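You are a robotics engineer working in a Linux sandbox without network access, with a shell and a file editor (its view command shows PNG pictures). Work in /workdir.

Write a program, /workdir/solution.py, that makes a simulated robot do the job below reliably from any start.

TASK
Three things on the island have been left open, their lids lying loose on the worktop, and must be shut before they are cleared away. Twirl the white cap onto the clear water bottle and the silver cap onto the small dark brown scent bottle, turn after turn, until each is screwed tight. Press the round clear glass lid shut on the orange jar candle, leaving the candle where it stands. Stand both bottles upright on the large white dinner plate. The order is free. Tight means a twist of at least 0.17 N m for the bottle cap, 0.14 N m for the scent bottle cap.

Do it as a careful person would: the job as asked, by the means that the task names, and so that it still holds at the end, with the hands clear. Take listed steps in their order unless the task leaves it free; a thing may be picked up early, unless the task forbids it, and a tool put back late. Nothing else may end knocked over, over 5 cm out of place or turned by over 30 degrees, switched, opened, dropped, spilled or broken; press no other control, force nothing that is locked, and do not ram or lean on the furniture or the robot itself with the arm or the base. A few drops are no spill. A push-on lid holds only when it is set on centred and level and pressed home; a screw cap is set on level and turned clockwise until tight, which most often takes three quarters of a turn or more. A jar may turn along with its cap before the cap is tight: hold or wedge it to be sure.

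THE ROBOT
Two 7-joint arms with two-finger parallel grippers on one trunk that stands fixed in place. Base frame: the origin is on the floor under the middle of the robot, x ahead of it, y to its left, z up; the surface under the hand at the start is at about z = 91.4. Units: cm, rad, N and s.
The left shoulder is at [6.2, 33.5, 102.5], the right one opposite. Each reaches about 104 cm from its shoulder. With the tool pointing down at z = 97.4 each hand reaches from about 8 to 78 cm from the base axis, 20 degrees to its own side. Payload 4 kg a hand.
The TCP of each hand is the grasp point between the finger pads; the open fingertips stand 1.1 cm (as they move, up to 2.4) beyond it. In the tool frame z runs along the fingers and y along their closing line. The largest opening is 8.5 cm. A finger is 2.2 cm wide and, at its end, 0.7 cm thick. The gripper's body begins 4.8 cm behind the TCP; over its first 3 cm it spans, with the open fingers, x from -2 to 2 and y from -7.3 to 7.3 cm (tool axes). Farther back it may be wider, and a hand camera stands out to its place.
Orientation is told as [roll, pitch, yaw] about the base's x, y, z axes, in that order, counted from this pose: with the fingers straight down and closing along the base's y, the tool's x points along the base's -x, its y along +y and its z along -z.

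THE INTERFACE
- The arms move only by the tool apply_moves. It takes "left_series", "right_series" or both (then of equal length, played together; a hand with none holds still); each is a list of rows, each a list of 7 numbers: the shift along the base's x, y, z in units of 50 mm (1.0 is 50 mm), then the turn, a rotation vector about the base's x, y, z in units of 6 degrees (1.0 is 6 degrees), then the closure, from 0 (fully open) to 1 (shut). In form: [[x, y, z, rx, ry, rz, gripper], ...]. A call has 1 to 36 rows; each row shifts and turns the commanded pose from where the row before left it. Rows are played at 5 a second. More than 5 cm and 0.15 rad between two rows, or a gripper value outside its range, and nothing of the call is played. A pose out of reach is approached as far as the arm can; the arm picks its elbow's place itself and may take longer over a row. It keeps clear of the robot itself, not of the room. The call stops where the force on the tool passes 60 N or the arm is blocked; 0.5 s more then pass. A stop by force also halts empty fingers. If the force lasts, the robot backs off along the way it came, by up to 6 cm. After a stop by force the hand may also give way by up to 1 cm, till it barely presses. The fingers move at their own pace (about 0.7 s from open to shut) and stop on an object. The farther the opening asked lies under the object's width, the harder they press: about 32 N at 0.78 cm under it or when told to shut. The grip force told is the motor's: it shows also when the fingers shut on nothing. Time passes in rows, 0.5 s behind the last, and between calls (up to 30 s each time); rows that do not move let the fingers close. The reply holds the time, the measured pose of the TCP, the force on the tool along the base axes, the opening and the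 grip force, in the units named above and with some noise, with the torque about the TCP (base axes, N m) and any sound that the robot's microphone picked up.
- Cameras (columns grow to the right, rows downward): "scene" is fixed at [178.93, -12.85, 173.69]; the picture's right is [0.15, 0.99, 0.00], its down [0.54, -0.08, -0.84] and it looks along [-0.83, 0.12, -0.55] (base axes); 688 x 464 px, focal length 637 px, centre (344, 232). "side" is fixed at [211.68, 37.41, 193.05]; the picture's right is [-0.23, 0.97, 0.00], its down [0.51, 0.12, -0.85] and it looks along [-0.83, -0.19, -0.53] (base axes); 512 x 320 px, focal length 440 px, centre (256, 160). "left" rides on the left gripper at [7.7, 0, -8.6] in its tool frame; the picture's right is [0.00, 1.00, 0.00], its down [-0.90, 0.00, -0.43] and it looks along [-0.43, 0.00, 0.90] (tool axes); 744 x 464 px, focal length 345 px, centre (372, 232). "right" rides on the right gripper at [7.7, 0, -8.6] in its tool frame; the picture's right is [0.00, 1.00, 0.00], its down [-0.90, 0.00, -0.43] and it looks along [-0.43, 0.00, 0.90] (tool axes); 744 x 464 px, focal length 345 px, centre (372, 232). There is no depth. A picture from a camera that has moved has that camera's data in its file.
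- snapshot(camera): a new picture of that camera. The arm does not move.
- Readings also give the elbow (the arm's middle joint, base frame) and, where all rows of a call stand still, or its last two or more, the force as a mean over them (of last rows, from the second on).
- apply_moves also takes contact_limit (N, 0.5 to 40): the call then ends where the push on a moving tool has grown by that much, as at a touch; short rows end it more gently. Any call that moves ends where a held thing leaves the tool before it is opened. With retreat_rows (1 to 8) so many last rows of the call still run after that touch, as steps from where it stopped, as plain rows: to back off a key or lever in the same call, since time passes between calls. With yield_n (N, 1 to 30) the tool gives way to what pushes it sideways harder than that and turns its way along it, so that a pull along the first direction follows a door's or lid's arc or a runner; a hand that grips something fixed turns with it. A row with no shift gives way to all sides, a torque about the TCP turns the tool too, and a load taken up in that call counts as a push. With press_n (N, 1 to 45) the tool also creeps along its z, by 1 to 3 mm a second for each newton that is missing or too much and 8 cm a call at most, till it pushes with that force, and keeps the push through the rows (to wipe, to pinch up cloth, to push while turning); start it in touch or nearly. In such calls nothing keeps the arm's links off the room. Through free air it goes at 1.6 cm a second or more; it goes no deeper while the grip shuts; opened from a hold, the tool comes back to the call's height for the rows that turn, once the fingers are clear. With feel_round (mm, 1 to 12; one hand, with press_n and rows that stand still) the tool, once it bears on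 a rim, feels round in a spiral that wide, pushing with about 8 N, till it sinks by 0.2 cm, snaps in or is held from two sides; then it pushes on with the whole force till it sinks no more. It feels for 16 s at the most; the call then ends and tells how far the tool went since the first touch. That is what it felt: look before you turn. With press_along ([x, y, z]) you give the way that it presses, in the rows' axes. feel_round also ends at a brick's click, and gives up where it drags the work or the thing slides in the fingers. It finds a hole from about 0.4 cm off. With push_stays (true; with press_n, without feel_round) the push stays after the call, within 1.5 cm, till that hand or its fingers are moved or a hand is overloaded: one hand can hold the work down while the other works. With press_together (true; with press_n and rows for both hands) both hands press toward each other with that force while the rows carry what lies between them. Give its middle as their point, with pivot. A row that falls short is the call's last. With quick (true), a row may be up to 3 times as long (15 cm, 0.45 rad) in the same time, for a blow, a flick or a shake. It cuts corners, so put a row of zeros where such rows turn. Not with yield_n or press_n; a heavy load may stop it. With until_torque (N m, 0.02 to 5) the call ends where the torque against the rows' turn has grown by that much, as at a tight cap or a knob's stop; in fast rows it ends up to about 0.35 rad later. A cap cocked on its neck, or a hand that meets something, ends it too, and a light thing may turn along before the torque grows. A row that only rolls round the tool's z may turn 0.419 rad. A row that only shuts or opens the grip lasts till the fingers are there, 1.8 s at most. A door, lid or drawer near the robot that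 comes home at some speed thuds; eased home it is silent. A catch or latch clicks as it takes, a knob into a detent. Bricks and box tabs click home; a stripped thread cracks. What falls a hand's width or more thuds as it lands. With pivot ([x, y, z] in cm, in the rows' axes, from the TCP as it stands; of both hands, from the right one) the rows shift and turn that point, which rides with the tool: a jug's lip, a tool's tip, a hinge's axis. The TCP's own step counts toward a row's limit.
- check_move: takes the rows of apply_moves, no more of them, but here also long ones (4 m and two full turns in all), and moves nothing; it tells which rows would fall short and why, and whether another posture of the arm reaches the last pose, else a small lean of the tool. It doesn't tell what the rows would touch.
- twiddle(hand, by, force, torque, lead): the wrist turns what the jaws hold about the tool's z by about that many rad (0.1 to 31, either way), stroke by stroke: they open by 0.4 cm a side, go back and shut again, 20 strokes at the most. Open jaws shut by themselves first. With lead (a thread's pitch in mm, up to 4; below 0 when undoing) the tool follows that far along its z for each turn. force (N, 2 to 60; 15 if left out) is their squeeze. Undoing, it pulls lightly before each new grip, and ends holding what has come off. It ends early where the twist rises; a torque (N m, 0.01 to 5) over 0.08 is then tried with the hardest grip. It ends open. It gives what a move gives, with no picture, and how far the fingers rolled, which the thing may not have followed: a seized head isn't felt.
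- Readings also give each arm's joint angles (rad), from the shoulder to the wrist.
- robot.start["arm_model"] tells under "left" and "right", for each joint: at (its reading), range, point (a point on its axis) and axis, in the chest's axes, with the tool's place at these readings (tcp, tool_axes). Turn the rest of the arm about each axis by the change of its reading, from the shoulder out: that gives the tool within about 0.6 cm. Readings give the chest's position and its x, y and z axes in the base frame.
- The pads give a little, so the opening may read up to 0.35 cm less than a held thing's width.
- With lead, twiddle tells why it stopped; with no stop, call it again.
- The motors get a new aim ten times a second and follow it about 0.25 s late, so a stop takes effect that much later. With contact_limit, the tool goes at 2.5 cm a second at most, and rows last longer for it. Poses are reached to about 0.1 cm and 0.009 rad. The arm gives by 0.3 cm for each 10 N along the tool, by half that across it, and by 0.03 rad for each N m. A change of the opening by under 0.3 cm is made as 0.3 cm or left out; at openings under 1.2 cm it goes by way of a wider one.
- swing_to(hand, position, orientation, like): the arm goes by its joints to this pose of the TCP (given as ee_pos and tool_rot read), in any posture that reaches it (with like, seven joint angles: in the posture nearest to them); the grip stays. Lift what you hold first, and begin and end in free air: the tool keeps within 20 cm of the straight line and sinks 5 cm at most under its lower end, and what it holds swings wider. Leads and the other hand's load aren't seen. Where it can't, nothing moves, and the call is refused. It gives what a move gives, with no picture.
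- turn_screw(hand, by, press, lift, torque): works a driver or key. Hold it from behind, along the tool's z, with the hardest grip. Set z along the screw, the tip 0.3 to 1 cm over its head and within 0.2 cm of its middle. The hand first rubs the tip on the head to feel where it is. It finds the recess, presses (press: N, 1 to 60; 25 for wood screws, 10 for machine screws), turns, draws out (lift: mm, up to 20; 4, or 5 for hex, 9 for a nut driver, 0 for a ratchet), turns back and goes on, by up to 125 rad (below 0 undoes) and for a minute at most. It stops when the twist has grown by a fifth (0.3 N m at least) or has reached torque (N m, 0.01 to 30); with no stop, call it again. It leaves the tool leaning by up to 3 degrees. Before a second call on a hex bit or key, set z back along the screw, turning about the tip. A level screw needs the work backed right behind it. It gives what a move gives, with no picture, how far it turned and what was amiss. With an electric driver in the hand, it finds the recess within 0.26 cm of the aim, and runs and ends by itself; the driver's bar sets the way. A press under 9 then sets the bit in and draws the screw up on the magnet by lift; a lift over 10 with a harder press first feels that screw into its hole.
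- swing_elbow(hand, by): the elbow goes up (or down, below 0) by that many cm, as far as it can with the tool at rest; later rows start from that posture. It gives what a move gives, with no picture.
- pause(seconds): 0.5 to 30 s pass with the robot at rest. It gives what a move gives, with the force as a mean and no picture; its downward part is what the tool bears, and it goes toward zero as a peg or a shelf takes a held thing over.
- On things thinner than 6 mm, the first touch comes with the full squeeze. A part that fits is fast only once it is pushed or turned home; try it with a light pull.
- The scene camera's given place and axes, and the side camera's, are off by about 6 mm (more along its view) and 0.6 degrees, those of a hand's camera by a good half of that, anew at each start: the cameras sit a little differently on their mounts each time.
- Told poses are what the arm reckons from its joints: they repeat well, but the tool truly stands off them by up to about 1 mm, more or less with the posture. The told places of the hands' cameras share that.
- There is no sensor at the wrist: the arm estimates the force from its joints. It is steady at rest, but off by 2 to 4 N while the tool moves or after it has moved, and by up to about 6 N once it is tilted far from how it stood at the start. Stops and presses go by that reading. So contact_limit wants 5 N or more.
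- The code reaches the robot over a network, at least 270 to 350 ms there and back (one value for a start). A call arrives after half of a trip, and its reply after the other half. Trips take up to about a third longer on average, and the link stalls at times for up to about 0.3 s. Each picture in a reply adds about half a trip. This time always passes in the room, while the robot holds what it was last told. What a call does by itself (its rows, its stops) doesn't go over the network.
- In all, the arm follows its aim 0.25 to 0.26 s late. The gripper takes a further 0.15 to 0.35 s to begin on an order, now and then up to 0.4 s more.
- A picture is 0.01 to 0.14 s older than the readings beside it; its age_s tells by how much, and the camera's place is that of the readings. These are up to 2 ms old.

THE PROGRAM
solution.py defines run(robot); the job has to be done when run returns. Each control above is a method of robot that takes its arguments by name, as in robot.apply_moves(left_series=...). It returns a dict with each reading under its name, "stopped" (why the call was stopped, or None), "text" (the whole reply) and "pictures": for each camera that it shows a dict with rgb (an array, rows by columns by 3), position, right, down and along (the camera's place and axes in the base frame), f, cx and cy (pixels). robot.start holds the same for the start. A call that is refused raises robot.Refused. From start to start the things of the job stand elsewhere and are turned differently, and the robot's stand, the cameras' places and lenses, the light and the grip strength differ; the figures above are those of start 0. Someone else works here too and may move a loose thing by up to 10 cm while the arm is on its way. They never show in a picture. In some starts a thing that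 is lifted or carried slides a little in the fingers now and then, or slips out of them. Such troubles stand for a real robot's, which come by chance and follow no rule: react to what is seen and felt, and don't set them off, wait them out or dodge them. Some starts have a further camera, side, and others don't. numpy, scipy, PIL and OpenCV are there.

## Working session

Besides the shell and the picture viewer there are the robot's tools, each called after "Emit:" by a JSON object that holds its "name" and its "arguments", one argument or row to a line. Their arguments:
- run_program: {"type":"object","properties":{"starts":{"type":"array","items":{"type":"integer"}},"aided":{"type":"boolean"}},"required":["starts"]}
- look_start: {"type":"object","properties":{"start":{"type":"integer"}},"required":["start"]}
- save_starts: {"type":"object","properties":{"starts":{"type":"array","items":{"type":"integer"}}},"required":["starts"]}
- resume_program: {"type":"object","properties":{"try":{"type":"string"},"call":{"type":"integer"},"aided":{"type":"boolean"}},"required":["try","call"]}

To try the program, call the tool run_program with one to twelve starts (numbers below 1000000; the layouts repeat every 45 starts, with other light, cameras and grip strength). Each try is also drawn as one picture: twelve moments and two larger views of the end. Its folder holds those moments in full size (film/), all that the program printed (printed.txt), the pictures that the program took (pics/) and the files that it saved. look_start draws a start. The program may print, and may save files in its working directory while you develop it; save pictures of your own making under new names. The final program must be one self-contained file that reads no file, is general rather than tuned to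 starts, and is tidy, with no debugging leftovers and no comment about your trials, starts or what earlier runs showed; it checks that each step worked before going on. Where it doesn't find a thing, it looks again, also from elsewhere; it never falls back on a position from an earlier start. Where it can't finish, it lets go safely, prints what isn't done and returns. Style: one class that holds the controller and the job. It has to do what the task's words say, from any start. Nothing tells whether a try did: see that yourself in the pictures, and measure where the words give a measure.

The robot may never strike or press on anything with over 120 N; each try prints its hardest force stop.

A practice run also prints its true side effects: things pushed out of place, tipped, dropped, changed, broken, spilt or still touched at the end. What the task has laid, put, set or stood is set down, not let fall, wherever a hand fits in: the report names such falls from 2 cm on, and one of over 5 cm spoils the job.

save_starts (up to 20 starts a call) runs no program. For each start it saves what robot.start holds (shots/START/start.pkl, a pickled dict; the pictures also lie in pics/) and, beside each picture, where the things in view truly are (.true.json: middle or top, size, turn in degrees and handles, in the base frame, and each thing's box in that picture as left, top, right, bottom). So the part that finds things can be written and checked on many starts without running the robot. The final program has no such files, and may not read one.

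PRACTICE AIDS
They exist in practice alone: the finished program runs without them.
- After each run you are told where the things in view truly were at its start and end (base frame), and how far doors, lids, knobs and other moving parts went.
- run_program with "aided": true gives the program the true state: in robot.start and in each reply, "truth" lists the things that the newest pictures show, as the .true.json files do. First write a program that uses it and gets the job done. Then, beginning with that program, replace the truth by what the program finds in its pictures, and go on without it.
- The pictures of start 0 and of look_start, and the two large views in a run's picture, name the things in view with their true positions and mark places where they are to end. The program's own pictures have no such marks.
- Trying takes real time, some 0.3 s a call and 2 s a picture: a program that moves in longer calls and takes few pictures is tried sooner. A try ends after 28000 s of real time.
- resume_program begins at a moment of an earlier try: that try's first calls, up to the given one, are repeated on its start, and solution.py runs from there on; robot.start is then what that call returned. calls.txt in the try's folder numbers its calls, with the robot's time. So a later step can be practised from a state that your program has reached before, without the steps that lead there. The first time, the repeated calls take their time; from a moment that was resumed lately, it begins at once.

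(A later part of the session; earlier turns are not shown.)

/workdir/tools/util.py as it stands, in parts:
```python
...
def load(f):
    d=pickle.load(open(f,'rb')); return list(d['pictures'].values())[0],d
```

```bash
cd /workdir; grep -n "Setback\|SLID\|REFUSED" runs/014_*/printed.txt | cut -c1-220; grep -n "TILTED" runs/014_start8/printed.txt | head -3; awk 'NR>=95 && NR<=175' runs/014_start8/printed.txt | cut -c1-260
```

```text
runs/014_start4/printed.txt:72:Setback: the right hand did not arrive: stopped in row 6 (right hand): the held thing left the tool; the commanded pose is now the measured one.
runs/014_start7/printed.txt:33:   SLID white cap -0.64
runs/014_start7/printed.txt:57:   SLID scent bottle 2.74
runs/014_start7/printed.txt:58:   SLID scent bottle 2.74
runs/014_start7/printed.txt:72:Setback: the left hand cannot bring the silver cap.
runs/014_start8/printed.txt:63:Setback: the left hand did not arrive: stopped in row 5 (left hand): the held thing left the tool; the commanded pose is now the measured one.
runs/014_start8/printed.txt:124:   SLID white cap -0.8
runs/014_start8/printed.txt:129:   SLID white cap -0.86
runs/014_start8/printed.txt:134:   SLID white cap -0.98
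runs/014_start8/printed.txt:139:Setback: the white cap does not screw on.
runs/014_start8/printed.txt:195:Setback: the white cap is nowhere to be seen.
runs/014_start8/printed.txt:240:Setback: the white cap is nowhere to be seen.
runs/014_start8/printed.txt:285:Setback: the white cap is nowhere to be seen.
runs/014_start8/printed.txt:330:Setback: the white cap is nowhere to be seen.
runs/014_start8/printed.txt:375:Setback: the white cap is nowhere to be seen.
runs/014_start8/printed.txt:420:Setback: the white cap is nowhere to be seen.
152:   TILTED white cap [37.8, 14.1, 138.8] 121
154:   TILTED white cap [62.5, 8.6, 134.9] 115
158:   TILTED white cap [31.4, 56.0, 133.9] 124
  #101 t=304 take/fly l  p=[51.95, -32.07, 124.31] w=8.51 gf=0 F=[-0.2, 0.8, 1.6] q=[1.0, 0.5, 0.1, 1.4, 0.3, -0.1, -0.3]  (9s)
  #104 t=307 move/take l  p=[52.12, -31.84, 99.69] w=8.51 gf=0 F=[-0.7, 0.8, 0.9] q=[1.1, 0.8, 0.3, 1.7, 0.1, -0.8, -0.3]  (4s)
   saw water bottle [56.4, -37.9, 91.4] s=0.73 err=[-0.35, 0.5, 0.0]
  #106 t=310 move/take l  p=[56.43, -37.94, 98.28] w=8.51 gf=0 F=[0.6, 1.4, -0.3] q=[1.1, 1.0, 0.3, 1.4, 0.1, -0.6, -0.3]  (7s)
  #107 t=312 take/settle l  p=[56.46, -37.88, 98.14] w=8.51 gf=0 F=[-0.2, 0.4, 0.6] q=[1.1, 1.0, 0.3, 1.4, 0.1, -0.6, -0.3]  (2s)
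  #108 t=313 shut_on/set_jaws l  p=[56.41, -37.88, 98.12] w=5.63 gf=30 F=[0.4, 0.6, 0.4] q=[1.1, 1.0, 0.3, 1.4, 0.1, -0.6, -0.3]  (3s)
  #109 t=316 deliver/carry l  p=[55.29, -30.4, 100.6] w=5.47 gf=32 F=[-1.2, -0.7, 0.5] q=[1.1, 0.8, 0.3, 1.7, 0.1, -0.7, -0.3]  (8s)
  #112 t=320 touch_down/lower l {'contact_limit': 6.0} p=[55.35, -30.43, 98.13] w=5.47 gf=32 F=[0.1, 0.0, 1.8] q=[1.1, 0.9, 0.3, 1.7, 0.1, -0.8, -0.3] stopped in row 11 (left hand): touch (10s)
  #113 t=321 let_go/set_jaws l  p=[55.35, -30.43, 98.12] w=8.51 gf=0 F=[-0.1, 0.2, 1.5] q=[1.1, 0.9, 0.3, 1.7, 0.1, -0.8, -0.3]  (6s)
  #114 t=324 deliver/let_go l  p=[50.38, -24.09, 99.58] w=8.51 gf=0 F=[0.0, -0.2, 1.3] q=[1.1, 0.7, 0.3, 2.0, 0.1, -0.9, -0.3]  (12s)
   saw water bottle [55.6, -30.6, 91.4] s=0.62 err=[-0.18, 0.38, -0.02]
  #116 t=327 deliver/rise l  p=[50.38, -24.12, 124.3] w=8.51 gf=0 F=[-0.3, 0.7, 2.2] q=[1.0, 0.3, 0.2, 1.7, 0.3, -0.2, -0.4]  (17s)
  #117 t=329 take/fly l  p=[50.76, -24.28, 124.45] w=8.51 gf=0 F=[-0.6, 1.2, 1.1] q=[1.1, 0.3, 0.2, 1.6, 0.3, -0.2, -0.3]  (15s)
  #120 t=332 cap_bottle/take l  p=[50.67, -24.18, 99.6] w=8.51 gf=0 F=[0.1, -0.4, 0.9] q=[1.1, 0.8, 0.3, 2.0, 0.1, -0.9, -0.3]  (13s)
   saw water bottle [55.6, -30.5, 91.4] s=0.74 err=[-0.18, 0.48, -0.02]
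  #122 t=335 cap_bottle/take l  p=[55.58, -30.54, 98.11] w=8.51 gf=0 F=[0.0, 0.8, 0.7] q=[1.1, 0.9, 0.3, 1.7, 0.1, -0.8, -0.3]  (15s)
  #123 t=338 shut_on/set_jaws l  p=[55.56, -30.56, 98.24] w=5.40 gf=34 F=[-0.2, -0.3, 0.9] q=[1.1, 0.9, 0.3, 1.7, 0.1, -0.8, -0.3]  (11s)
  #124 t=340 take/fly r  p=[36.72, -29.87, 124.45] w=8.51 gf=0 F=[-0.3, -1.5, 0.7] q=[-0.2, 0.0, -0.3, 1.2, 0.0, 1.9, -0.7]  (9s)
  #125 t=342 take/set_jaws r  p=[36.71, -29.91, 124.45] w=4.91 gf=0 F=[-0.4, -1.7, 0.7] q=[-0.2, 0.0, -0.3, 1.2, 0.0, 1.9, -0.7]  (3s)
  #128 t=345 cap_bottle/take r  p=[36.69, -29.99, 97.41] w=4.91 gf=0 F=[1.5, -0.7, 3.2] q=[-0.2, 0.1, -0.3, 2.0, 0.0, 1.0, -0.7]  (7s)
   saw white cap [36.8, -30.0, 91.4] s=1.13 err=[-0.05, 0.05, 0.0]
  #130 t=347 cap_bottle/take r  p=[36.75, -29.99, 94.08] w=4.91 gf=0 F=[1.3, 0.8, 2.6] q=[-0.2, 0.2, -0.3, 2.1, 0.1, 0.9, -0.8]  (5s)
  #131 t=348 take/settle r  p=[36.75, -29.93, 93.95] w=4.91 gf=0 F=[0.3, 0.6, 3.5] q=[-0.2, 0.2, -0.3, 2.1, 0.1, 0.9, -0.8]  (4s)
  #132 t=350 shut_on/set_jaws r  p=[36.8, -29.97, 93.92] w=3.11 gf=34 F=[1.1, 1.0, 3.2] q=[-0.2, 0.2, -0.3, 2.1, 0.1, 0.9, -0.8]  (5s)
  #133 t=354 cap_bottle/carry r  p=[52.47, -30.78, 115.28] w=3.11 gf=33 F=[-2.5, 0.2, 1.2] q=[-0.2, 0.4, -0.4, 1.0, 0.2, 1.7, -0.1]  (14s)
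   saw water bottle [55.9, -31.1, 91.4] s=0.97 err=[-0.11, 0.03, -0.02]
  #135 t=356 set_cap_on/carry r  p=[55.95, -31.07, 112.69] w=3.08 gf=33 F=[-0.1, -0.4, 4.1] q=[-0.2, 0.5, -0.4, 1.0, 0.2, 1.7, -0.1]  (7s)
  #136 t=359 set_cap_on/lower r {'contact_limit': 6.0} p=[55.94, -31.02, 111.11] w=3.08 gf=33 F=[1.5, -0.7, 3.6] q=[-0.2, 0.5, -0.4, 1.0, 0.2, 1.6, -0.1]  (8s)
  #137 t=361 cap_bottle/carry r  p=[52.54, -30.75, 115.22] w=3.08 gf=33 F=[-0.4, -1.2, 0.8] q=[-0.2, 0.4, -0.4, 1.0, 0.2, 1.7, -0.1]  (8s)
   SLID white cap -0.8
   saw water bottle [55.9, -31.1, 91.4] s=1.05 err=[-0.11, -0.08, -0.02]
  #139 t=364 set_cap_on/carry r  p=[55.96, -31.03, 112.75] w=3.08 gf=32 F=[-0.7, -1.3, 3.9] q=[-0.1, 0.5, -0.4, 1.0, 0.2, 1.7, -0.1]  (7s)
  #140 t=367 set_cap_on/lower r {'contact_limit': 6.0} p=[55.98, -31.02, 111.14] w=3.08 gf=32 F=[0.2, -0.5, 3.9] q=[-0.2, 0.5, -0.4, 1.0, 0.2, 1.6, -0.1]  (10s)
  #141 t=369 cap_bottle/carry r  p=[52.55, -30.84, 115.16] w=3.08 gf=32 F=[0.7, 0.7, 1.7] q=[-0.2, 0.4, -0.4, 1.0, 0.1, 1.7, -0.1]  (7s)
   SLID white cap -0.86
   saw water bottle [56.0, -31.0, 91.4] s=0.98 err=[-0.05, 0.07, -0.02]
  #143 t=371 set_cap_on/carry r  p=[56.03, -31.01, 112.72] w=3.08 gf=33 F=[0.2, -0.4, 2.1] q=[-0.2, 0.5, -0.4, 1.0, 0.2, 1.7, -0.1]  (6s)
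  #144 t=374 set_cap_on/lower r {'contact_limit': 6.0} p=[56.06, -31.0, 111.12] w=3.08 gf=32 F=[1.3, -0.2, 3.5] q=[-0.2, 0.5, -0.4, 1.0, 0.2, 1.7, -0.1]  (7s)
  #145 t=376 cap_bottle/carry r  p=[52.51, -30.69, 115.24] w=3.08 gf=33 F=[0.7, -0.3, 0.4] q=[-0.2, 0.4, -0.4, 1.0, 0.2, 1.7, -0.1]  (8s)
   SLID white cap -0.98
   saw water bottle [55.9, -31.1, 91.4] s=1.03 err=[-0.1, -0.08, -0.02]
  #147 t=379 set_cap_on/carry r  p=[55.99, -31.1, 112.66] w=3.08 gf=32 F=[0.2, -0.3, 2.1] q=[-0.2, 0.5, -0.4, 1.0, 0.2, 1.7, -0.1]  (5s)
  #148 t=382 set_cap_on/lower r {'contact_limit': 6.0} p=[56.0, -31.12, 111.11] w=3.08 gf=32 F=[0.2, -0.8, 2.6] q=[-0.2, 0.5, -0.4, 1.0, 0.2, 1.6, -0.1]  (6s)
  #149 t=384 cap_bottle/carry r  p=[52.51, -30.69, 115.28] w=3.08 gf=32 F=[-0.6, -0.4, 1.3] q=[-0.2, 0.4, -0.4, 1.0, 0.2, 1.7, -0.1]  (8s)
Setback: the white cap does not screw on.
  #150 t=386 clear_hands/put_down r  p=[47.36, -22.35, 115.29] w=3.08 gf=32 F=[-1.1, 0.0, 1.6] q=[-0.1, 0.3, -0.5, 1.2, 0.1, 1.7, -0.1]  (7s)
  #151 t=390 touch_down/lower r {'contact_limit': 6.0} p=[47.4, -22.34, 110.7] w=3.08 gf=32 F=[-1.2, 1.8, 3.2] q=[-0.1, 0.3, -0.5, 1.3, 0.1, 1.5, -0.1] stopped in row 15 (right hand): touch (hand on the other arm) (12s)
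  #152 t=391 touch_down/lower r {'contact_limit': 6.0} p=[47.38, -22.31, 110.58] w=3.08 gf=32 F=[-0.8, 0.6, 1.0] q=[-0.1, 0.3, -0.5, 1.3, 0.1, 1.5, -0.1] stopped in row 3 (right hand): touch (hand on the other arm) (6s)
  #153 t=393 let_go/set_jaws r  p=[47.38, -22.32, 110.58] w=4.97 gf=0 F=[-0.4, 0.7, 0.8] q=[-0.1, 0.3, -0.5, 1.3, 0.1, 1.5, -0.1]  (5s)
  #154 t=394 put_down/let_go r  p=[47.39, -22.37, 114.1] w=4.97 gf=0 F=[-0.5, 0.4, 0.1] q=[-0.1, 0.3, -0.5, 1.2, 0.1, 1.6, -0.1]  (5s)
  #155 t=396 clear_hands/rise r  p=[47.38, -22.35, 124.43] w=4.97 gf=0 F=[0.6, -0.8, 0.6] q=[-0.1, 0.2, -0.5, 1.0, 0.1, 1.8, -0.1]  (4s)
  #156 t=397 let_go/set_jaws l  p=[55.6, -30.52, 98.21] w=8.51 gf=0 F=[0.9, 0.3, 1.0] q=[1.1, 0.9, 0.3, 1.7, 0.1, -0.8, -0.3]  (11s)
  #157 t=399 put_down/let_go l  p=[53.19, -27.4, 99.0] w=8.51 gf=0 F=[0.4, 0.0, 0.5] q=[1.1, 0.8, 0.3, 1.8, 0.1, -0.9, -0.3]  (10s)
  #158 t=402 clear_hands/rise l  p=[54.46, -28.03, 116.41] w=8.51 gf=0 F=[0.3, -1.2, -2.4] q=[1.1, 0.5, 0.3, 1.6, 0.2, -0.4, -0.3] stops so far: 1; stopped in row 6 (left hand): the arm was blocked (hand on the other arm); the commanded pose is now the measure
  #159 t=405 park/fly r  p=[29.19, -60.62, 128.46] w=4.97 gf=0 F=[0.3, 0.0, 1.1] q=[-0.7, -0.0, 0.2, 1.1, 0.0, 1.8, -0.0] stops so far: 1 (25s)
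  #160 t=406 fly/rise l  p=[54.27, -27.92, 124.42] w=8.51 gf=0 F=[0.5, -0.5, 1.1] q=[1.0, 0.4, 0.1, 1.4, 0.3, -0.1, -0.3] stops so far: 1 (11s)
  #161 t=410 survey/fly l  p=[41.98, 17.88, 133.91] w=8.51 gf=0 F=[-0.4, 0.3, 0.8] q=[0.8, -0.1, 0.3, 1.1, 0.1, 1.7, -0.2] stops so far: 1 (29s)
   TILTED white cap [37.8, 14.1, 138.8] 121
  #163 t=413 survey/fly l  p=[67.94, 12.03, 131.11] w=8.51 gf=0 F=[0.8, 0.7, 1.1] q=[0.6, 0.3, 0.3, 0.9, -0.1, 1.2, -0.0] stops so far: 1 (25s)
   TILTED white cap [62.5, 8.6, 134.9] 115
  #165 t=419 fly/swing l  p=[29.14, 60.62, 128.36] w=8.51 gf=0 F=[1.0, 0.8, 1.3] q=[-0.8, -0.0, 0.1, 1.1, -0.0, 1.8, 0.0] stops so far: 1 (45s)
  #166 t=424 fly/swing r  p=[42.03, -18.05, 133.98] w=5.00 gf=0 F=[1.6, 0.8, 2.7] q=[0.3, -0.0, -0.2, 1.0, 0.1, 1.7, -0.2] stops so far: 1 (39s)
  #167 t=426 survey/set_jaws r  p=[42.03, -18.06, 133.99] w=8.51 gf=0 F=[1.4, 1.0, 3.2] q=[0.3, -0.0, -0.2, 1.0, 0.1, 1.7, -0.2] stops so far: 1 (10s)
   TILTED white cap [31.4, 56.0, 133.9] 124
  #169 t=429 survey/fly r  p=[67.98, -11.95, 131.09] w=8.51 gf=0 F=[-0.6, -0.2, 2.3] q=[0.3, 0.3, -0.1, 0.9, 0.2, 1.1, -0.1] stops so far: 1 (16s)
   TILTED white cap [31.4, 56.0, 133.8] 124
   mounts {'left': [-0.35, 0.25, 0.36, -0.16, -0.07, -0.1], 'right': [-0.12, -0.16, -0.12, -0.31, -0.02, 0.07], 'scene': [0.51, 0.1, 0.52, 0.38, -0.12, 0.04]}
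   found dinner plate [84.8, 24.2, 91.4] s=1.12 err=[-0.15, -0.05, 0.0]
   found jar candle [54.4, -6.7, 91.4] s=1.20 err=[-0.15, 0.1, 0.0]
   found scent bottle [88.4, 22.8, 92.0] s=1.15 err=[-0.15, 0.05, 0.0] yaw err -2
   found water bottle [55.9, -31.0, 91.4] s=1.21 err=[-0.1, 0.05, 0.0]
   found glass lid [74.8, -30.0, 91.4] s=1.17 err=[-0.2, 0.05, 0.0]
   found white cap [109.6, -48.1, 91.4] s=0.53 err=[78.2, -104.1, -40.6]
   missing ['white cap', 'white cap'] 12s
  #171 t=446 fly/swing r  p=[29.19, -60.62, 128.39] w=8.51 gf=0 F=[0.8, -1.0, 1.6] q=[-0.8, -0.0, 0.1, 1.1, 0.0, 1.8, 0.0] stops so far: 1 (72s)
  #172 t=451 fly/swing l  p=[33.99, 7.94, 127.97] w=8.51 gf=0 F=[0.8, 0.6, 1.1] q=[0.1, 0.0, -0.6, 1.1, 0.0, 1.7, -0.0] stops so far: 1 (18s)
   TILTED white cap [29.2, 5.8, 133.3] 123
  #174 t=454 survey/fly l  p=[51.97, 29.94, 129.07] w=8.51 gf=0 F=[-0.5, 1.7, 1.8] q=[-0.2, -0.0, -0.4, 1.3, 0.2, 1.3, -0.4] stops so far: 1 (13s)
   TILTED white cap [49.1, 24.7, 133.5] 119
  #176 t=458 fly/swing l  p=[61.99, -7.94, 129.0] w=8.51 gf=0 F=[0.8, 0.1, 1.2] q=[0.6, 0.5, -0.0, 0.7, 0.0, 1.2, -0.0] stops so far: 1 (18s)
   TILTED white cap [55.8, -9.4, 133.0] 116
```

View /workdir/runs/014_start8/film.png

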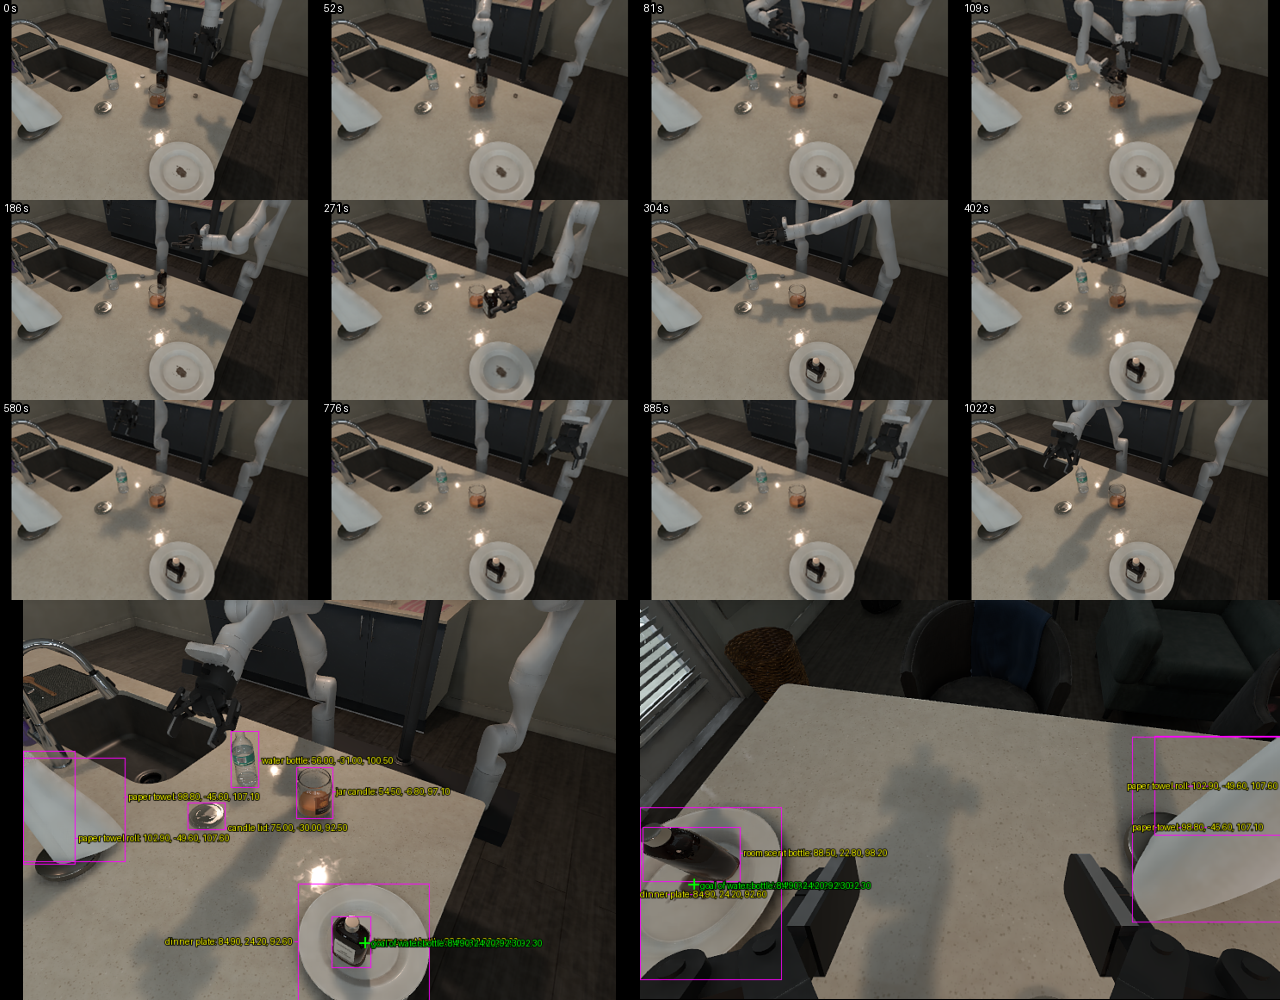

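```bash
cd /workdir; cat > tools/intool.py <<'EOF'
import sys, glob, pickle, numpy as np
from scipy.spatial.transform import Rotation
run, name, hand = sys.argv[1:4]
for f in sorted(glob.glob(f"runs/{run}/s_*.pkl")):
    d = pickle.load(open(f, "rb")); t = d["truth"].get(name); s = d["state"]
    if t and d["held"][hand] and d["held"][hand][0] == name:
        R = Rotation.from_euler("xyz", s[hand + "_tool_rot"]).as_matrix() @ np.diag([-1., 1, -1])
        print(f.split("/")[-1], s["clock"], t["centre"], t["yaw"], t["tilt"], t["foot_top_z"], ((np.array(t["centre"]) - s[hand + "_ee_pos"]) @ R).round(2), s[hand + "_opening"])
EOF
for r in 8 7 2 3 4 5; do echo == $r; python tools/intool.py 014_start$r "white cap" right;  python tools/intool.py 014_start$r "silver cap" left; python tools/intool.py 014_start$r "silver cap" right; done; sed -n 20,45p runs/014_start7/printed.txt | cut -c1-250; echo ...; sed -n 52,95p runs/014_start7/printed.txt | cut -c1-250
```

```text
== 8
s_134_right_set_cap_on.pkl 353.9 [52.5, -30.8, 113.8] -50.0 0 [113.2, 114.4] [0.02 0.02 1.48] 3.11
s_138_right_set_cap_on.pkl 361.4 [52.5, -30.8, 114.1] -49.0 0 [113.5, 114.7] [-0.04  0.04  1.12] 3.08
s_142_right_set_cap_on.pkl 368.9 [52.6, -30.8, 114.1] -48.0 0 [113.5, 114.7] [ 0.06 -0.03  1.06] 3.08
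s_146_right_set_cap_on.pkl 376.3 [52.5, -30.7, 114.3] -49.0 0 [113.7, 114.9] [-0.01  0.01  0.94] 3.08
s_046_left_set_cap_on.pkl 109.0 [37.0, -10.2, 107.6] -107.0 0 [106.8, 108.4] [-0.1  -0.08  1.7 ] 2.68
== 7
s_028_right_set_cap_on.pkl 81.8 [49.3, -32.0, 113.3] -178.0 0 [112.7, 113.9] [-0.15  0.03  2.03] 3.12
s_032_right_set_cap_on.pkl 89.5 [49.3, -32.0, 113.9] -179.0 0 [113.3, 114.5] [-0.05  0.01  1.31] 3.12
s_109_left_set_cap_on.pkl 366.0 [47.5, 25.2, 107.6] 51.0 1 [106.8, 108.4] [-0.04 -0.05  1.8 ] 2.69
== 2
s_029_right_set_cap_on.pkl 89.3 [41.7, -25.0, 113.4] 65.0 0 [112.7, 114.0] [ 0.12 -0.01  1.96] 3.12
s_034_right_set_cap_on.pkl 113.6 [41.8, -25.0, 112.8] 64.0 1 [112.2, 113.4] [0.15 0.02 2.04] 3.12
s_089_left_set_cap_on.pkl 260.8 [45.5, 20.9, 107.3] 67.0 0 [106.5, 108.1] [-0.07 -0.01  1.89] 2.68
== 3
s_043_right_set_cap_on.pkl 95.2 [41.8, -15.2, 112.7] -52.0 0 [112.1, 113.4] [-0.05  0.12  2.32] 3.12
s_098_left_set_cap_on.pkl 233.3 [53.8, 7.8, 107.5] -90.0 1 [106.7, 108.3] [ 0.11 -0.03  1.74] 2.68
== 4
s_029_right_set_cap_on.pkl 78.0 [43.0, -9.7, 113.2] -74.0 0 [112.6, 113.8] [0.25 0.03 1.99] 3.12
s_070_left_set_cap_on.pkl 204.5 [37.7, 12.6, 107.4] -126.0 0 [106.6, 108.2] [0.   0.03 1.85] 2.67
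== 5
s_028_right_set_cap_on.pkl 79.7 [49.2, -11.0, 113.5] -75.0 0 [112.9, 114.1] [-0.12  0.05  1.76] 3.08
s_081_left_set_cap_on.pkl 219.6 [37.5, 7.8, 107.4] -141.0 1 [106.6, 108.2] [ 0.01 -0.03  1.9 ] 2.68
  #17 t=61 shut_on/set_jaws l  p=[52.45, -31.9, 98.29] w=5.64 gf=29 F=[1.6, 0.4, 1.6] q=[0.9, 0.9, 0.2, 1.7, 0.5, -0.9, -0.4]  (3s)
  #18 t=66 take/fly r  p=[34.6, -25.02, 124.43] w=8.52 gf=0 F=[0.6, 0.1, -0.5] q=[-0.0, 0.0, -0.3, 1.2, -0.0, 1.9, 1.4]  (11s)
  #19 t=68 take/set_jaws r  p=[34.61, -25.02, 124.41] w=4.92 gf=0 F=[0.3, -0.1, -0.5] q=[-0.0, 0.0, -0.3, 1.2, 0.0, 1.9, 1.4]  (4s)
  #22 t=72 cap_bottle/take r  p=[34.56, -24.91, 97.48] w=4.92 gf=0 F=[1.3, 1.4, -0.3] q=[-0.0, 0.1, -0.3, 2.0, 0.0, 1.0, 1.4]  (7s)
   saw white cap [34.5, -24.9, 91.4] s=1.03 err=[0.2, 0.1, 0.0]
  #24 t=74 cap_bottle/take r  p=[34.51, -24.96, 94.08] w=4.92 gf=0 F=[0.5, 0.6, 0.0] q=[0.0, 0.1, -0.3, 2.1, 0.1, 0.9, 1.3]  (5s)
  #25 t=75 take/settle r  p=[34.51, -24.94, 93.97] w=4.92 gf=0 F=[0.1, 0.2, 0.2] q=[0.0, 0.1, -0.3, 2.1, 0.0, 0.9, 1.3]  (4s)
  #26 t=76 shut_on/set_jaws r  p=[34.48, -24.93, 93.95] w=3.12 gf=34 F=[0.1, 0.2, 0.4] q=[0.0, 0.1, -0.3, 2.1, 0.0, 0.9, 1.3]  (4s)
  #27 t=82 cap_bottle/carry r  p=[49.45, -31.97, 115.33] w=3.12 gf=33 F=[0.2, 0.0, -1.0] q=[-0.0, 0.3, -0.1, 1.2, 0.0, 1.7, -0.0]  (18s)
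   saw water bottle [52.5, -32.0, 91.4] s=1.03 err=[0.05, 0.03, 0.0]
  #29 t=84 set_cap_on/carry r  p=[52.53, -31.92, 112.76] w=3.12 gf=32 F=[1.1, 0.4, 0.2] q=[-0.0, 0.4, -0.1, 1.1, 0.0, 1.6, -0.0]  (7s)
  #30 t=87 set_cap_on/lower r {'contact_limit': 6.0} p=[52.56, -31.96, 111.12] w=3.12 gf=32 F=[1.2, 0.4, -0.1] q=[-0.0, 0.4, -0.1, 1.2, 0.0, 1.6, -0.0]  (7s)
  #31 t=90 cap_bottle/carry r  p=[49.35, -31.99, 115.21] w=3.12 gf=32 F=[0.7, 0.0, -0.3] q=[-0.0, 0.3, -0.1, 1.2, 0.0, 1.7, -0.0]  (7s)
   SLID white cap -0.64
   saw water bottle [52.7, -31.8, 91.4] s=0.96 err=[0.25, 0.22, 0.0]
  #33 t=92 set_cap_on/carry r  p=[52.76, -31.76, 112.81] w=3.12 gf=33 F=[1.1, -0.9, -0.6] q=[-0.0, 0.4, -0.1, 1.1, 0.0, 1.6, -0.0]  (6s)
  #34 t=95 set_cap_on/lower r {'contact_limit': 6.0} p=[52.8, -31.73, 111.6] w=3.12 gf=32 F=[0.3, 0.7, -0.1] q=[-0.0, 0.4, -0.1, 1.2, 0.0, 1.6, -0.0] stopped in row 9 (right hand): touch (8s)
  #35 t=145 cap_bottle/twirl r {'by': 12.0, 'torque': 0.32, 'lead': 3.0} p=[52.69, -31.97, 111.88] w=4.61 gf=0 F=[0.4, 0.8, -1.1] q=[0.3, 0.4, 0.5, 1.2, -0.2, 1.6, -2.4] fingers rolled: 12.008; strokes: 5 (134s)
  #36 t=185 cap_bottle/twirl r {'by': 12.0, 'torque': 0.32, 'lead': 3.0} p=[52.59, -31.89, 111.65] w=4.75 gf=0 F=[0.8, 0.0, -1.7] q=[0.0, 0.4, -0.0, 1.2, 0.0, 1.6, -0.1] fingers rolled: 4.608; strokes: 4; stopped: the twist at the wrist rose to the t
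  #37 t=186 shut_a_bottle/cap_bottle r  p=[52.62, -31.96, 115.63] w=4.75 gf=0 F=[1.1, 0.7, -0.5] q=[0.0, 0.4, -0.0, 1.0, 0.0, 1.7, -0.1]  (6s)
  #38 t=188 fly/rise r  p=[52.62, -31.93, 124.42] w=4.75 gf=0 F=[0.8, -0.3, -0.6] q=[0.0, 0.3, -0.0, 0.9, 0.0, 1.8, -0.1]  (5s)
  #39 t=191 park/fly r  p=[29.24, -60.53, 128.41] w=4.75 gf=0 F=[0.1, 0.5, -0.9] q=[-0.5, -0.0, 0.4, 1.1, 0.0, 1.8, 0.0]  (13s)
  #40 t=198 deliver/carry l  p=[58.7, 7.41, 105.02] w=5.47 gf=24 F=[0.7, -1.8, -1.1] q=[1.3, 0.5, 0.6, 2.3, -0.7, -0.9, 0.0]  (22s)
  #43 t=202 deliver/carry l  p=[75.64, 20.13, 104.93] w=5.47 gf=24 F=[1.1, -1.4, -1.3] q=[1.0, 0.8, 0.8, 1.7, -1.5, -0.6, 0.6]  (11s)
  #46 t=209 touch_down/lower l {'contact_limit': 6.0} p=[75.72, 20.2, 98.87] w=5.47 gf=24 F=[1.8, -1.7, 1.3] q=[1.0, 1.0, 0.8, 1.7, -1.4, -0.6, 0.4] stopped in row 21 (left hand): touch (16s)
  #47 t=210 let_go/set_jaws l  p=[75.72, 20.2, 98.86] w=8.52 gf=0 F=[1.6, -1.7, 1.1] q=[1.0, 1.0, 0.8, 1.7, -1.4, -0.6, 0.4]  (4s)
...
   saw scent bottle [39.3, 25.5, 91.4] s=1.24 err=[0.0, -0.2, 0.0] yaw err 1
  #57 t=236 move/take l  p=[39.3, 25.46, 100.24] w=7.39 gf=0 F=[0.8, -1.2, -0.2] q=[0.2, 0.1, 0.0, 1.9, -0.0, 1.1, -1.3]  (3s)
  #58 t=237 take/settle l  p=[39.33, 25.48, 100.12] w=7.39 gf=0 F=[0.4, 0.5, 0.8] q=[0.2, 0.1, 0.0, 1.9, -0.0, 1.1, -1.3]  (2s)
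  #59 t=238 shut_on/set_jaws l  p=[39.34, 25.56, 100.12] w=4.44 gf=37 F=[-0.6, 0.4, 0.5] q=[0.2, 0.1, 0.0, 1.9, -0.0, 1.1, -1.3]  (3s)
  #60 t=242 deliver/carry l  p=[50.4, 24.37, 102.86] w=4.25 gf=30 F=[-2.9, 0.4, 2.8] q=[0.1, 0.4, -0.1, 1.5, 0.0, 1.3, -0.0]  (9s)
   SLID scent bottle 2.74
   SLID scent bottle 2.74
  #63 t=245 touch_down/lower l {'contact_limit': 6.0} p=[50.37, 24.42, 102.94] w=4.13 gf=26 F=[-0.6, 0.3, 0.4] q=[0.1, 0.4, -0.1, 1.5, 0.0, 1.3, -0.0] stopped in row 3 (left hand): touch (4s)
  #64 t=247 let_go/set_jaws l  p=[50.42, 24.37, 102.99] w=7.49 gf=0 F=[-0.6, -0.3, -0.3] q=[0.1, 0.4, -0.1, 1.5, 0.0, 1.3, -0.0]  (8s)
  #65 t=249 deliver/let_go l  p=[50.37, 24.27, 109.87] w=7.49 gf=0 F=[-0.7, -0.2, -2.4] q=[0.1, 0.3, -0.1, 1.3, 0.0, 1.5, -0.0]  (9s)
   saw scent bottle [50.5, 24.4, 91.4] s=1.11 err=[0.07, -0.04, -0.02] yaw err -2
  #67 t=252 deliver/rise l  p=[50.38, 24.3, 124.44] w=7.49 gf=0 F=[0.1, -0.4, -1.0] q=[0.1, 0.3, -0.1, 0.9, 0.0, 1.8, -0.0]  (7s)
  #68 t=255 park/fly l  p=[29.1, 60.64, 128.37] w=7.49 gf=0 F=[1.2, -0.7, -0.2] q=[-0.5, -0.0, 0.4, 1.1, 0.0, 1.8, -0.0]  (12s)
  #69 t=264 fly/swing r  p=[48.79, 16.66, 124.41] w=4.75 gf=0 F=[-1.7, 2.4, -0.9] q=[0.5, 0.3, -0.0, 1.7, 1.5, -0.8, -1.2]  (30s)
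  #70 t=266 take/set_jaws r  p=[48.73, 16.53, 124.4] w=8.52 gf=0 F=[-2.8, 1.8, -2.2] q=[0.5, 0.3, -0.0, 1.7, 1.5, -0.8, -1.2]  (8s)
  #73 t=269 cap_bottle/take r  p=[48.73, 16.52, 98.3] w=8.52 gf=0 F=[-2.7, 1.2, -2.0] q=[0.5, 0.8, -0.0, 2.0, 0.9, -1.1, -0.3]  (10s)
   saw scent bottle [50.5, 24.5, 91.4] s=1.03 err=[0.07, 0.11, -0.02] yaw err -9
  #75 t=273 cap_bottle/take r  p=[50.49, 24.56, 97.05] w=8.52 gf=0 F=[-3.0, 2.3, -1.0] q=[0.7, 0.8, -0.0, 1.9, 0.6, -1.0, -0.3]  (13s)
  #76 t=274 take/settle r  p=[50.36, 24.5, 96.89] w=8.52 gf=0 F=[-2.0, 2.0, -0.7] q=[0.7, 0.8, -0.0, 1.9, 0.6, -1.0, -0.2]  (6s)
  #77 t=275 shut_on/set_jaws r  p=[50.38, 24.48, 96.87] w=7.15 gf=36 F=[-1.7, 2.0, -0.4] q=[0.7, 0.8, -0.0, 1.9, 0.6, -1.0, -0.2]  (5s)
Setback: the left hand cannot bring the silver cap.
  #78 t=277 let_go/set_jaws r  p=[50.38, 24.48, 96.87] w=8.47 gf=0 F=[-2.0, 2.3, -0.7] q=[0.7, 0.8, -0.0, 1.9, 0.6, -1.0, -0.2]  (6s)
  #79 t=279 put_down/let_go r  p=[47.61, 17.0, 98.37] w=8.47 gf=0 F=[-2.4, 1.7, -1.3] q=[0.6, 0.7, -0.0, 2.1, 0.7, -1.1, -0.2]  (9s)
  #80 t=282 clear_hands/rise r  p=[47.67, 17.08, 124.27] w=8.47 gf=0 F=[-1.7, 3.2, -1.1] q=[0.4, 0.2, -0.3, 1.8, 1.3, -0.6, -1.1]  (11s)
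  #81 t=292 fly/swing r  p=[29.2, -60.56, 128.39] w=8.47 gf=0 F=[1.5, 0.5, 0.2] q=[-0.7, -0.0, 0.2, 1.1, 0.0, 1.8, 0.0]  (30s)
  #82 t=295 survey/fly l  p=[42.05, 18.12, 133.9] w=7.49 gf=0 F=[-1.0, -1.2, -1.3] q=[0.1, -0.0, -0.4, 1.0, 0.1, 1.6, -0.2]  (13s)
  #83 t=298 survey/set_jaws l  p=[42.04, 17.99, 133.96] w=8.52 gf=0 F=[-0.4, 0.0, -0.8] q=[0.1, -0.0, -0.4, 1.0, 0.1, 1.6, -0.2]  (10s)
  #85 t=300 survey/fly l  p=[68.05, 12.01, 131.06] w=8.52 gf=0 F=[0.1, -0.5, -0.5] q=[0.2, 0.4, -0.3, 0.9, 0.3, 1.2, -0.2]  (8s)
  #87 t=305 park/fly l  p=[29.22, 60.52, 128.34] w=8.52 gf=0 F=[0.9, -1.0, -0.9] q=[-0.5, -0.0, 0.4, 1.1, 0.0, 1.8, -0.0]  (16s)
  #88 t=309 fly/swing r  p=[41.95, -17.93, 134.01] w=8.47 gf=0 F=[-0.4, -0.8, -1.3] q=[0.3, -0.0, -0.2, 1.1, 0.1, 1.7, -0.2]  (13s)
  #90 t=312 survey/fly r  p=[68.07, -12.05, 131.07] w=8.47 gf=0 F=[-0.5, 0.1, -0.6] q=[0.3, 0.4, -0.1, 0.9, 0.2, 1.2, -0.2]  (8s)
   mounts {'left': [0.2, -0.08, 0.44, -0.26, 0.14, 0.28], 'right': [-0.0, 0.18, 0.22, -0.42, -0.19, -0.05], 'scene': [0.76, 0.01, 1.3, -0.15, -0.12, 0.07]}
   found dinner plate [72.2, 21.8, 91.4] s=0.96 err=[0.15, -0.15, 0.0]
   found jar candle [61.5, -8.4, 91.4] s=1.32 err=[0.2, 0.05, 0.0]
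   found scent bottle [50.5, 24.4, 91.4] s=1.12 err=[0.1, -0.05, 0.0] yaw err -0
   found water bottle [75.8, 20.1, 92.0] s=1.30 err=[0.15, -0.1, 0.0]
   found glass lid [80.2, -24.8, 91.4] s=1.13 err=[0.2, 0.15, 0.0]
   found silver cap [34.5, 15.0, 91.4] s=1.09 err=[0.2, 0.05, 0.0]
   missing [] 11s
  #92 t=332 fly/swing r  p=[48.93, 16.65, 124.44] w=8.47 gf=0 F=[-3.3, 2.9, -1.4] q=[0.5, 0.3, -0.0, 1.7, 1.5, -0.9, -1.2]  (51s)
  #95 t=335 cap_bottle/take r  p=[48.97, 16.54, 98.36] w=8.47 gf=0 F=[-3.2, 1.6, 0.0] q=[0.5, 0.8, -0.0, 2.0, 1.0, -1.1, -0.4]  (10s)
   saw scent bottle [50.4, 24.6, 91.4] s=1.05 err=[0.05, 0.15, 0.0] yaw err -5
  #97 t=338 cap_bottle/take r  p=[50.48, 24.71, 96.98] w=8.47 gf=0 F=[-3.8, 2.2, -0.7] q=[0.6, 0.8, -0.0, 1.8, 0.8, -1.0, -0.3]  (7s)
  #98 t=340 shut_on/set_jaws r  p=[50.46, 24.68, 97.07] w=7.13 gf=36 F=[-4.0, 2.4, 1.3] q=[0.6, 0.8, -0.0, 1.8, 0.8, -1.0, -0.3]  (5s)
```

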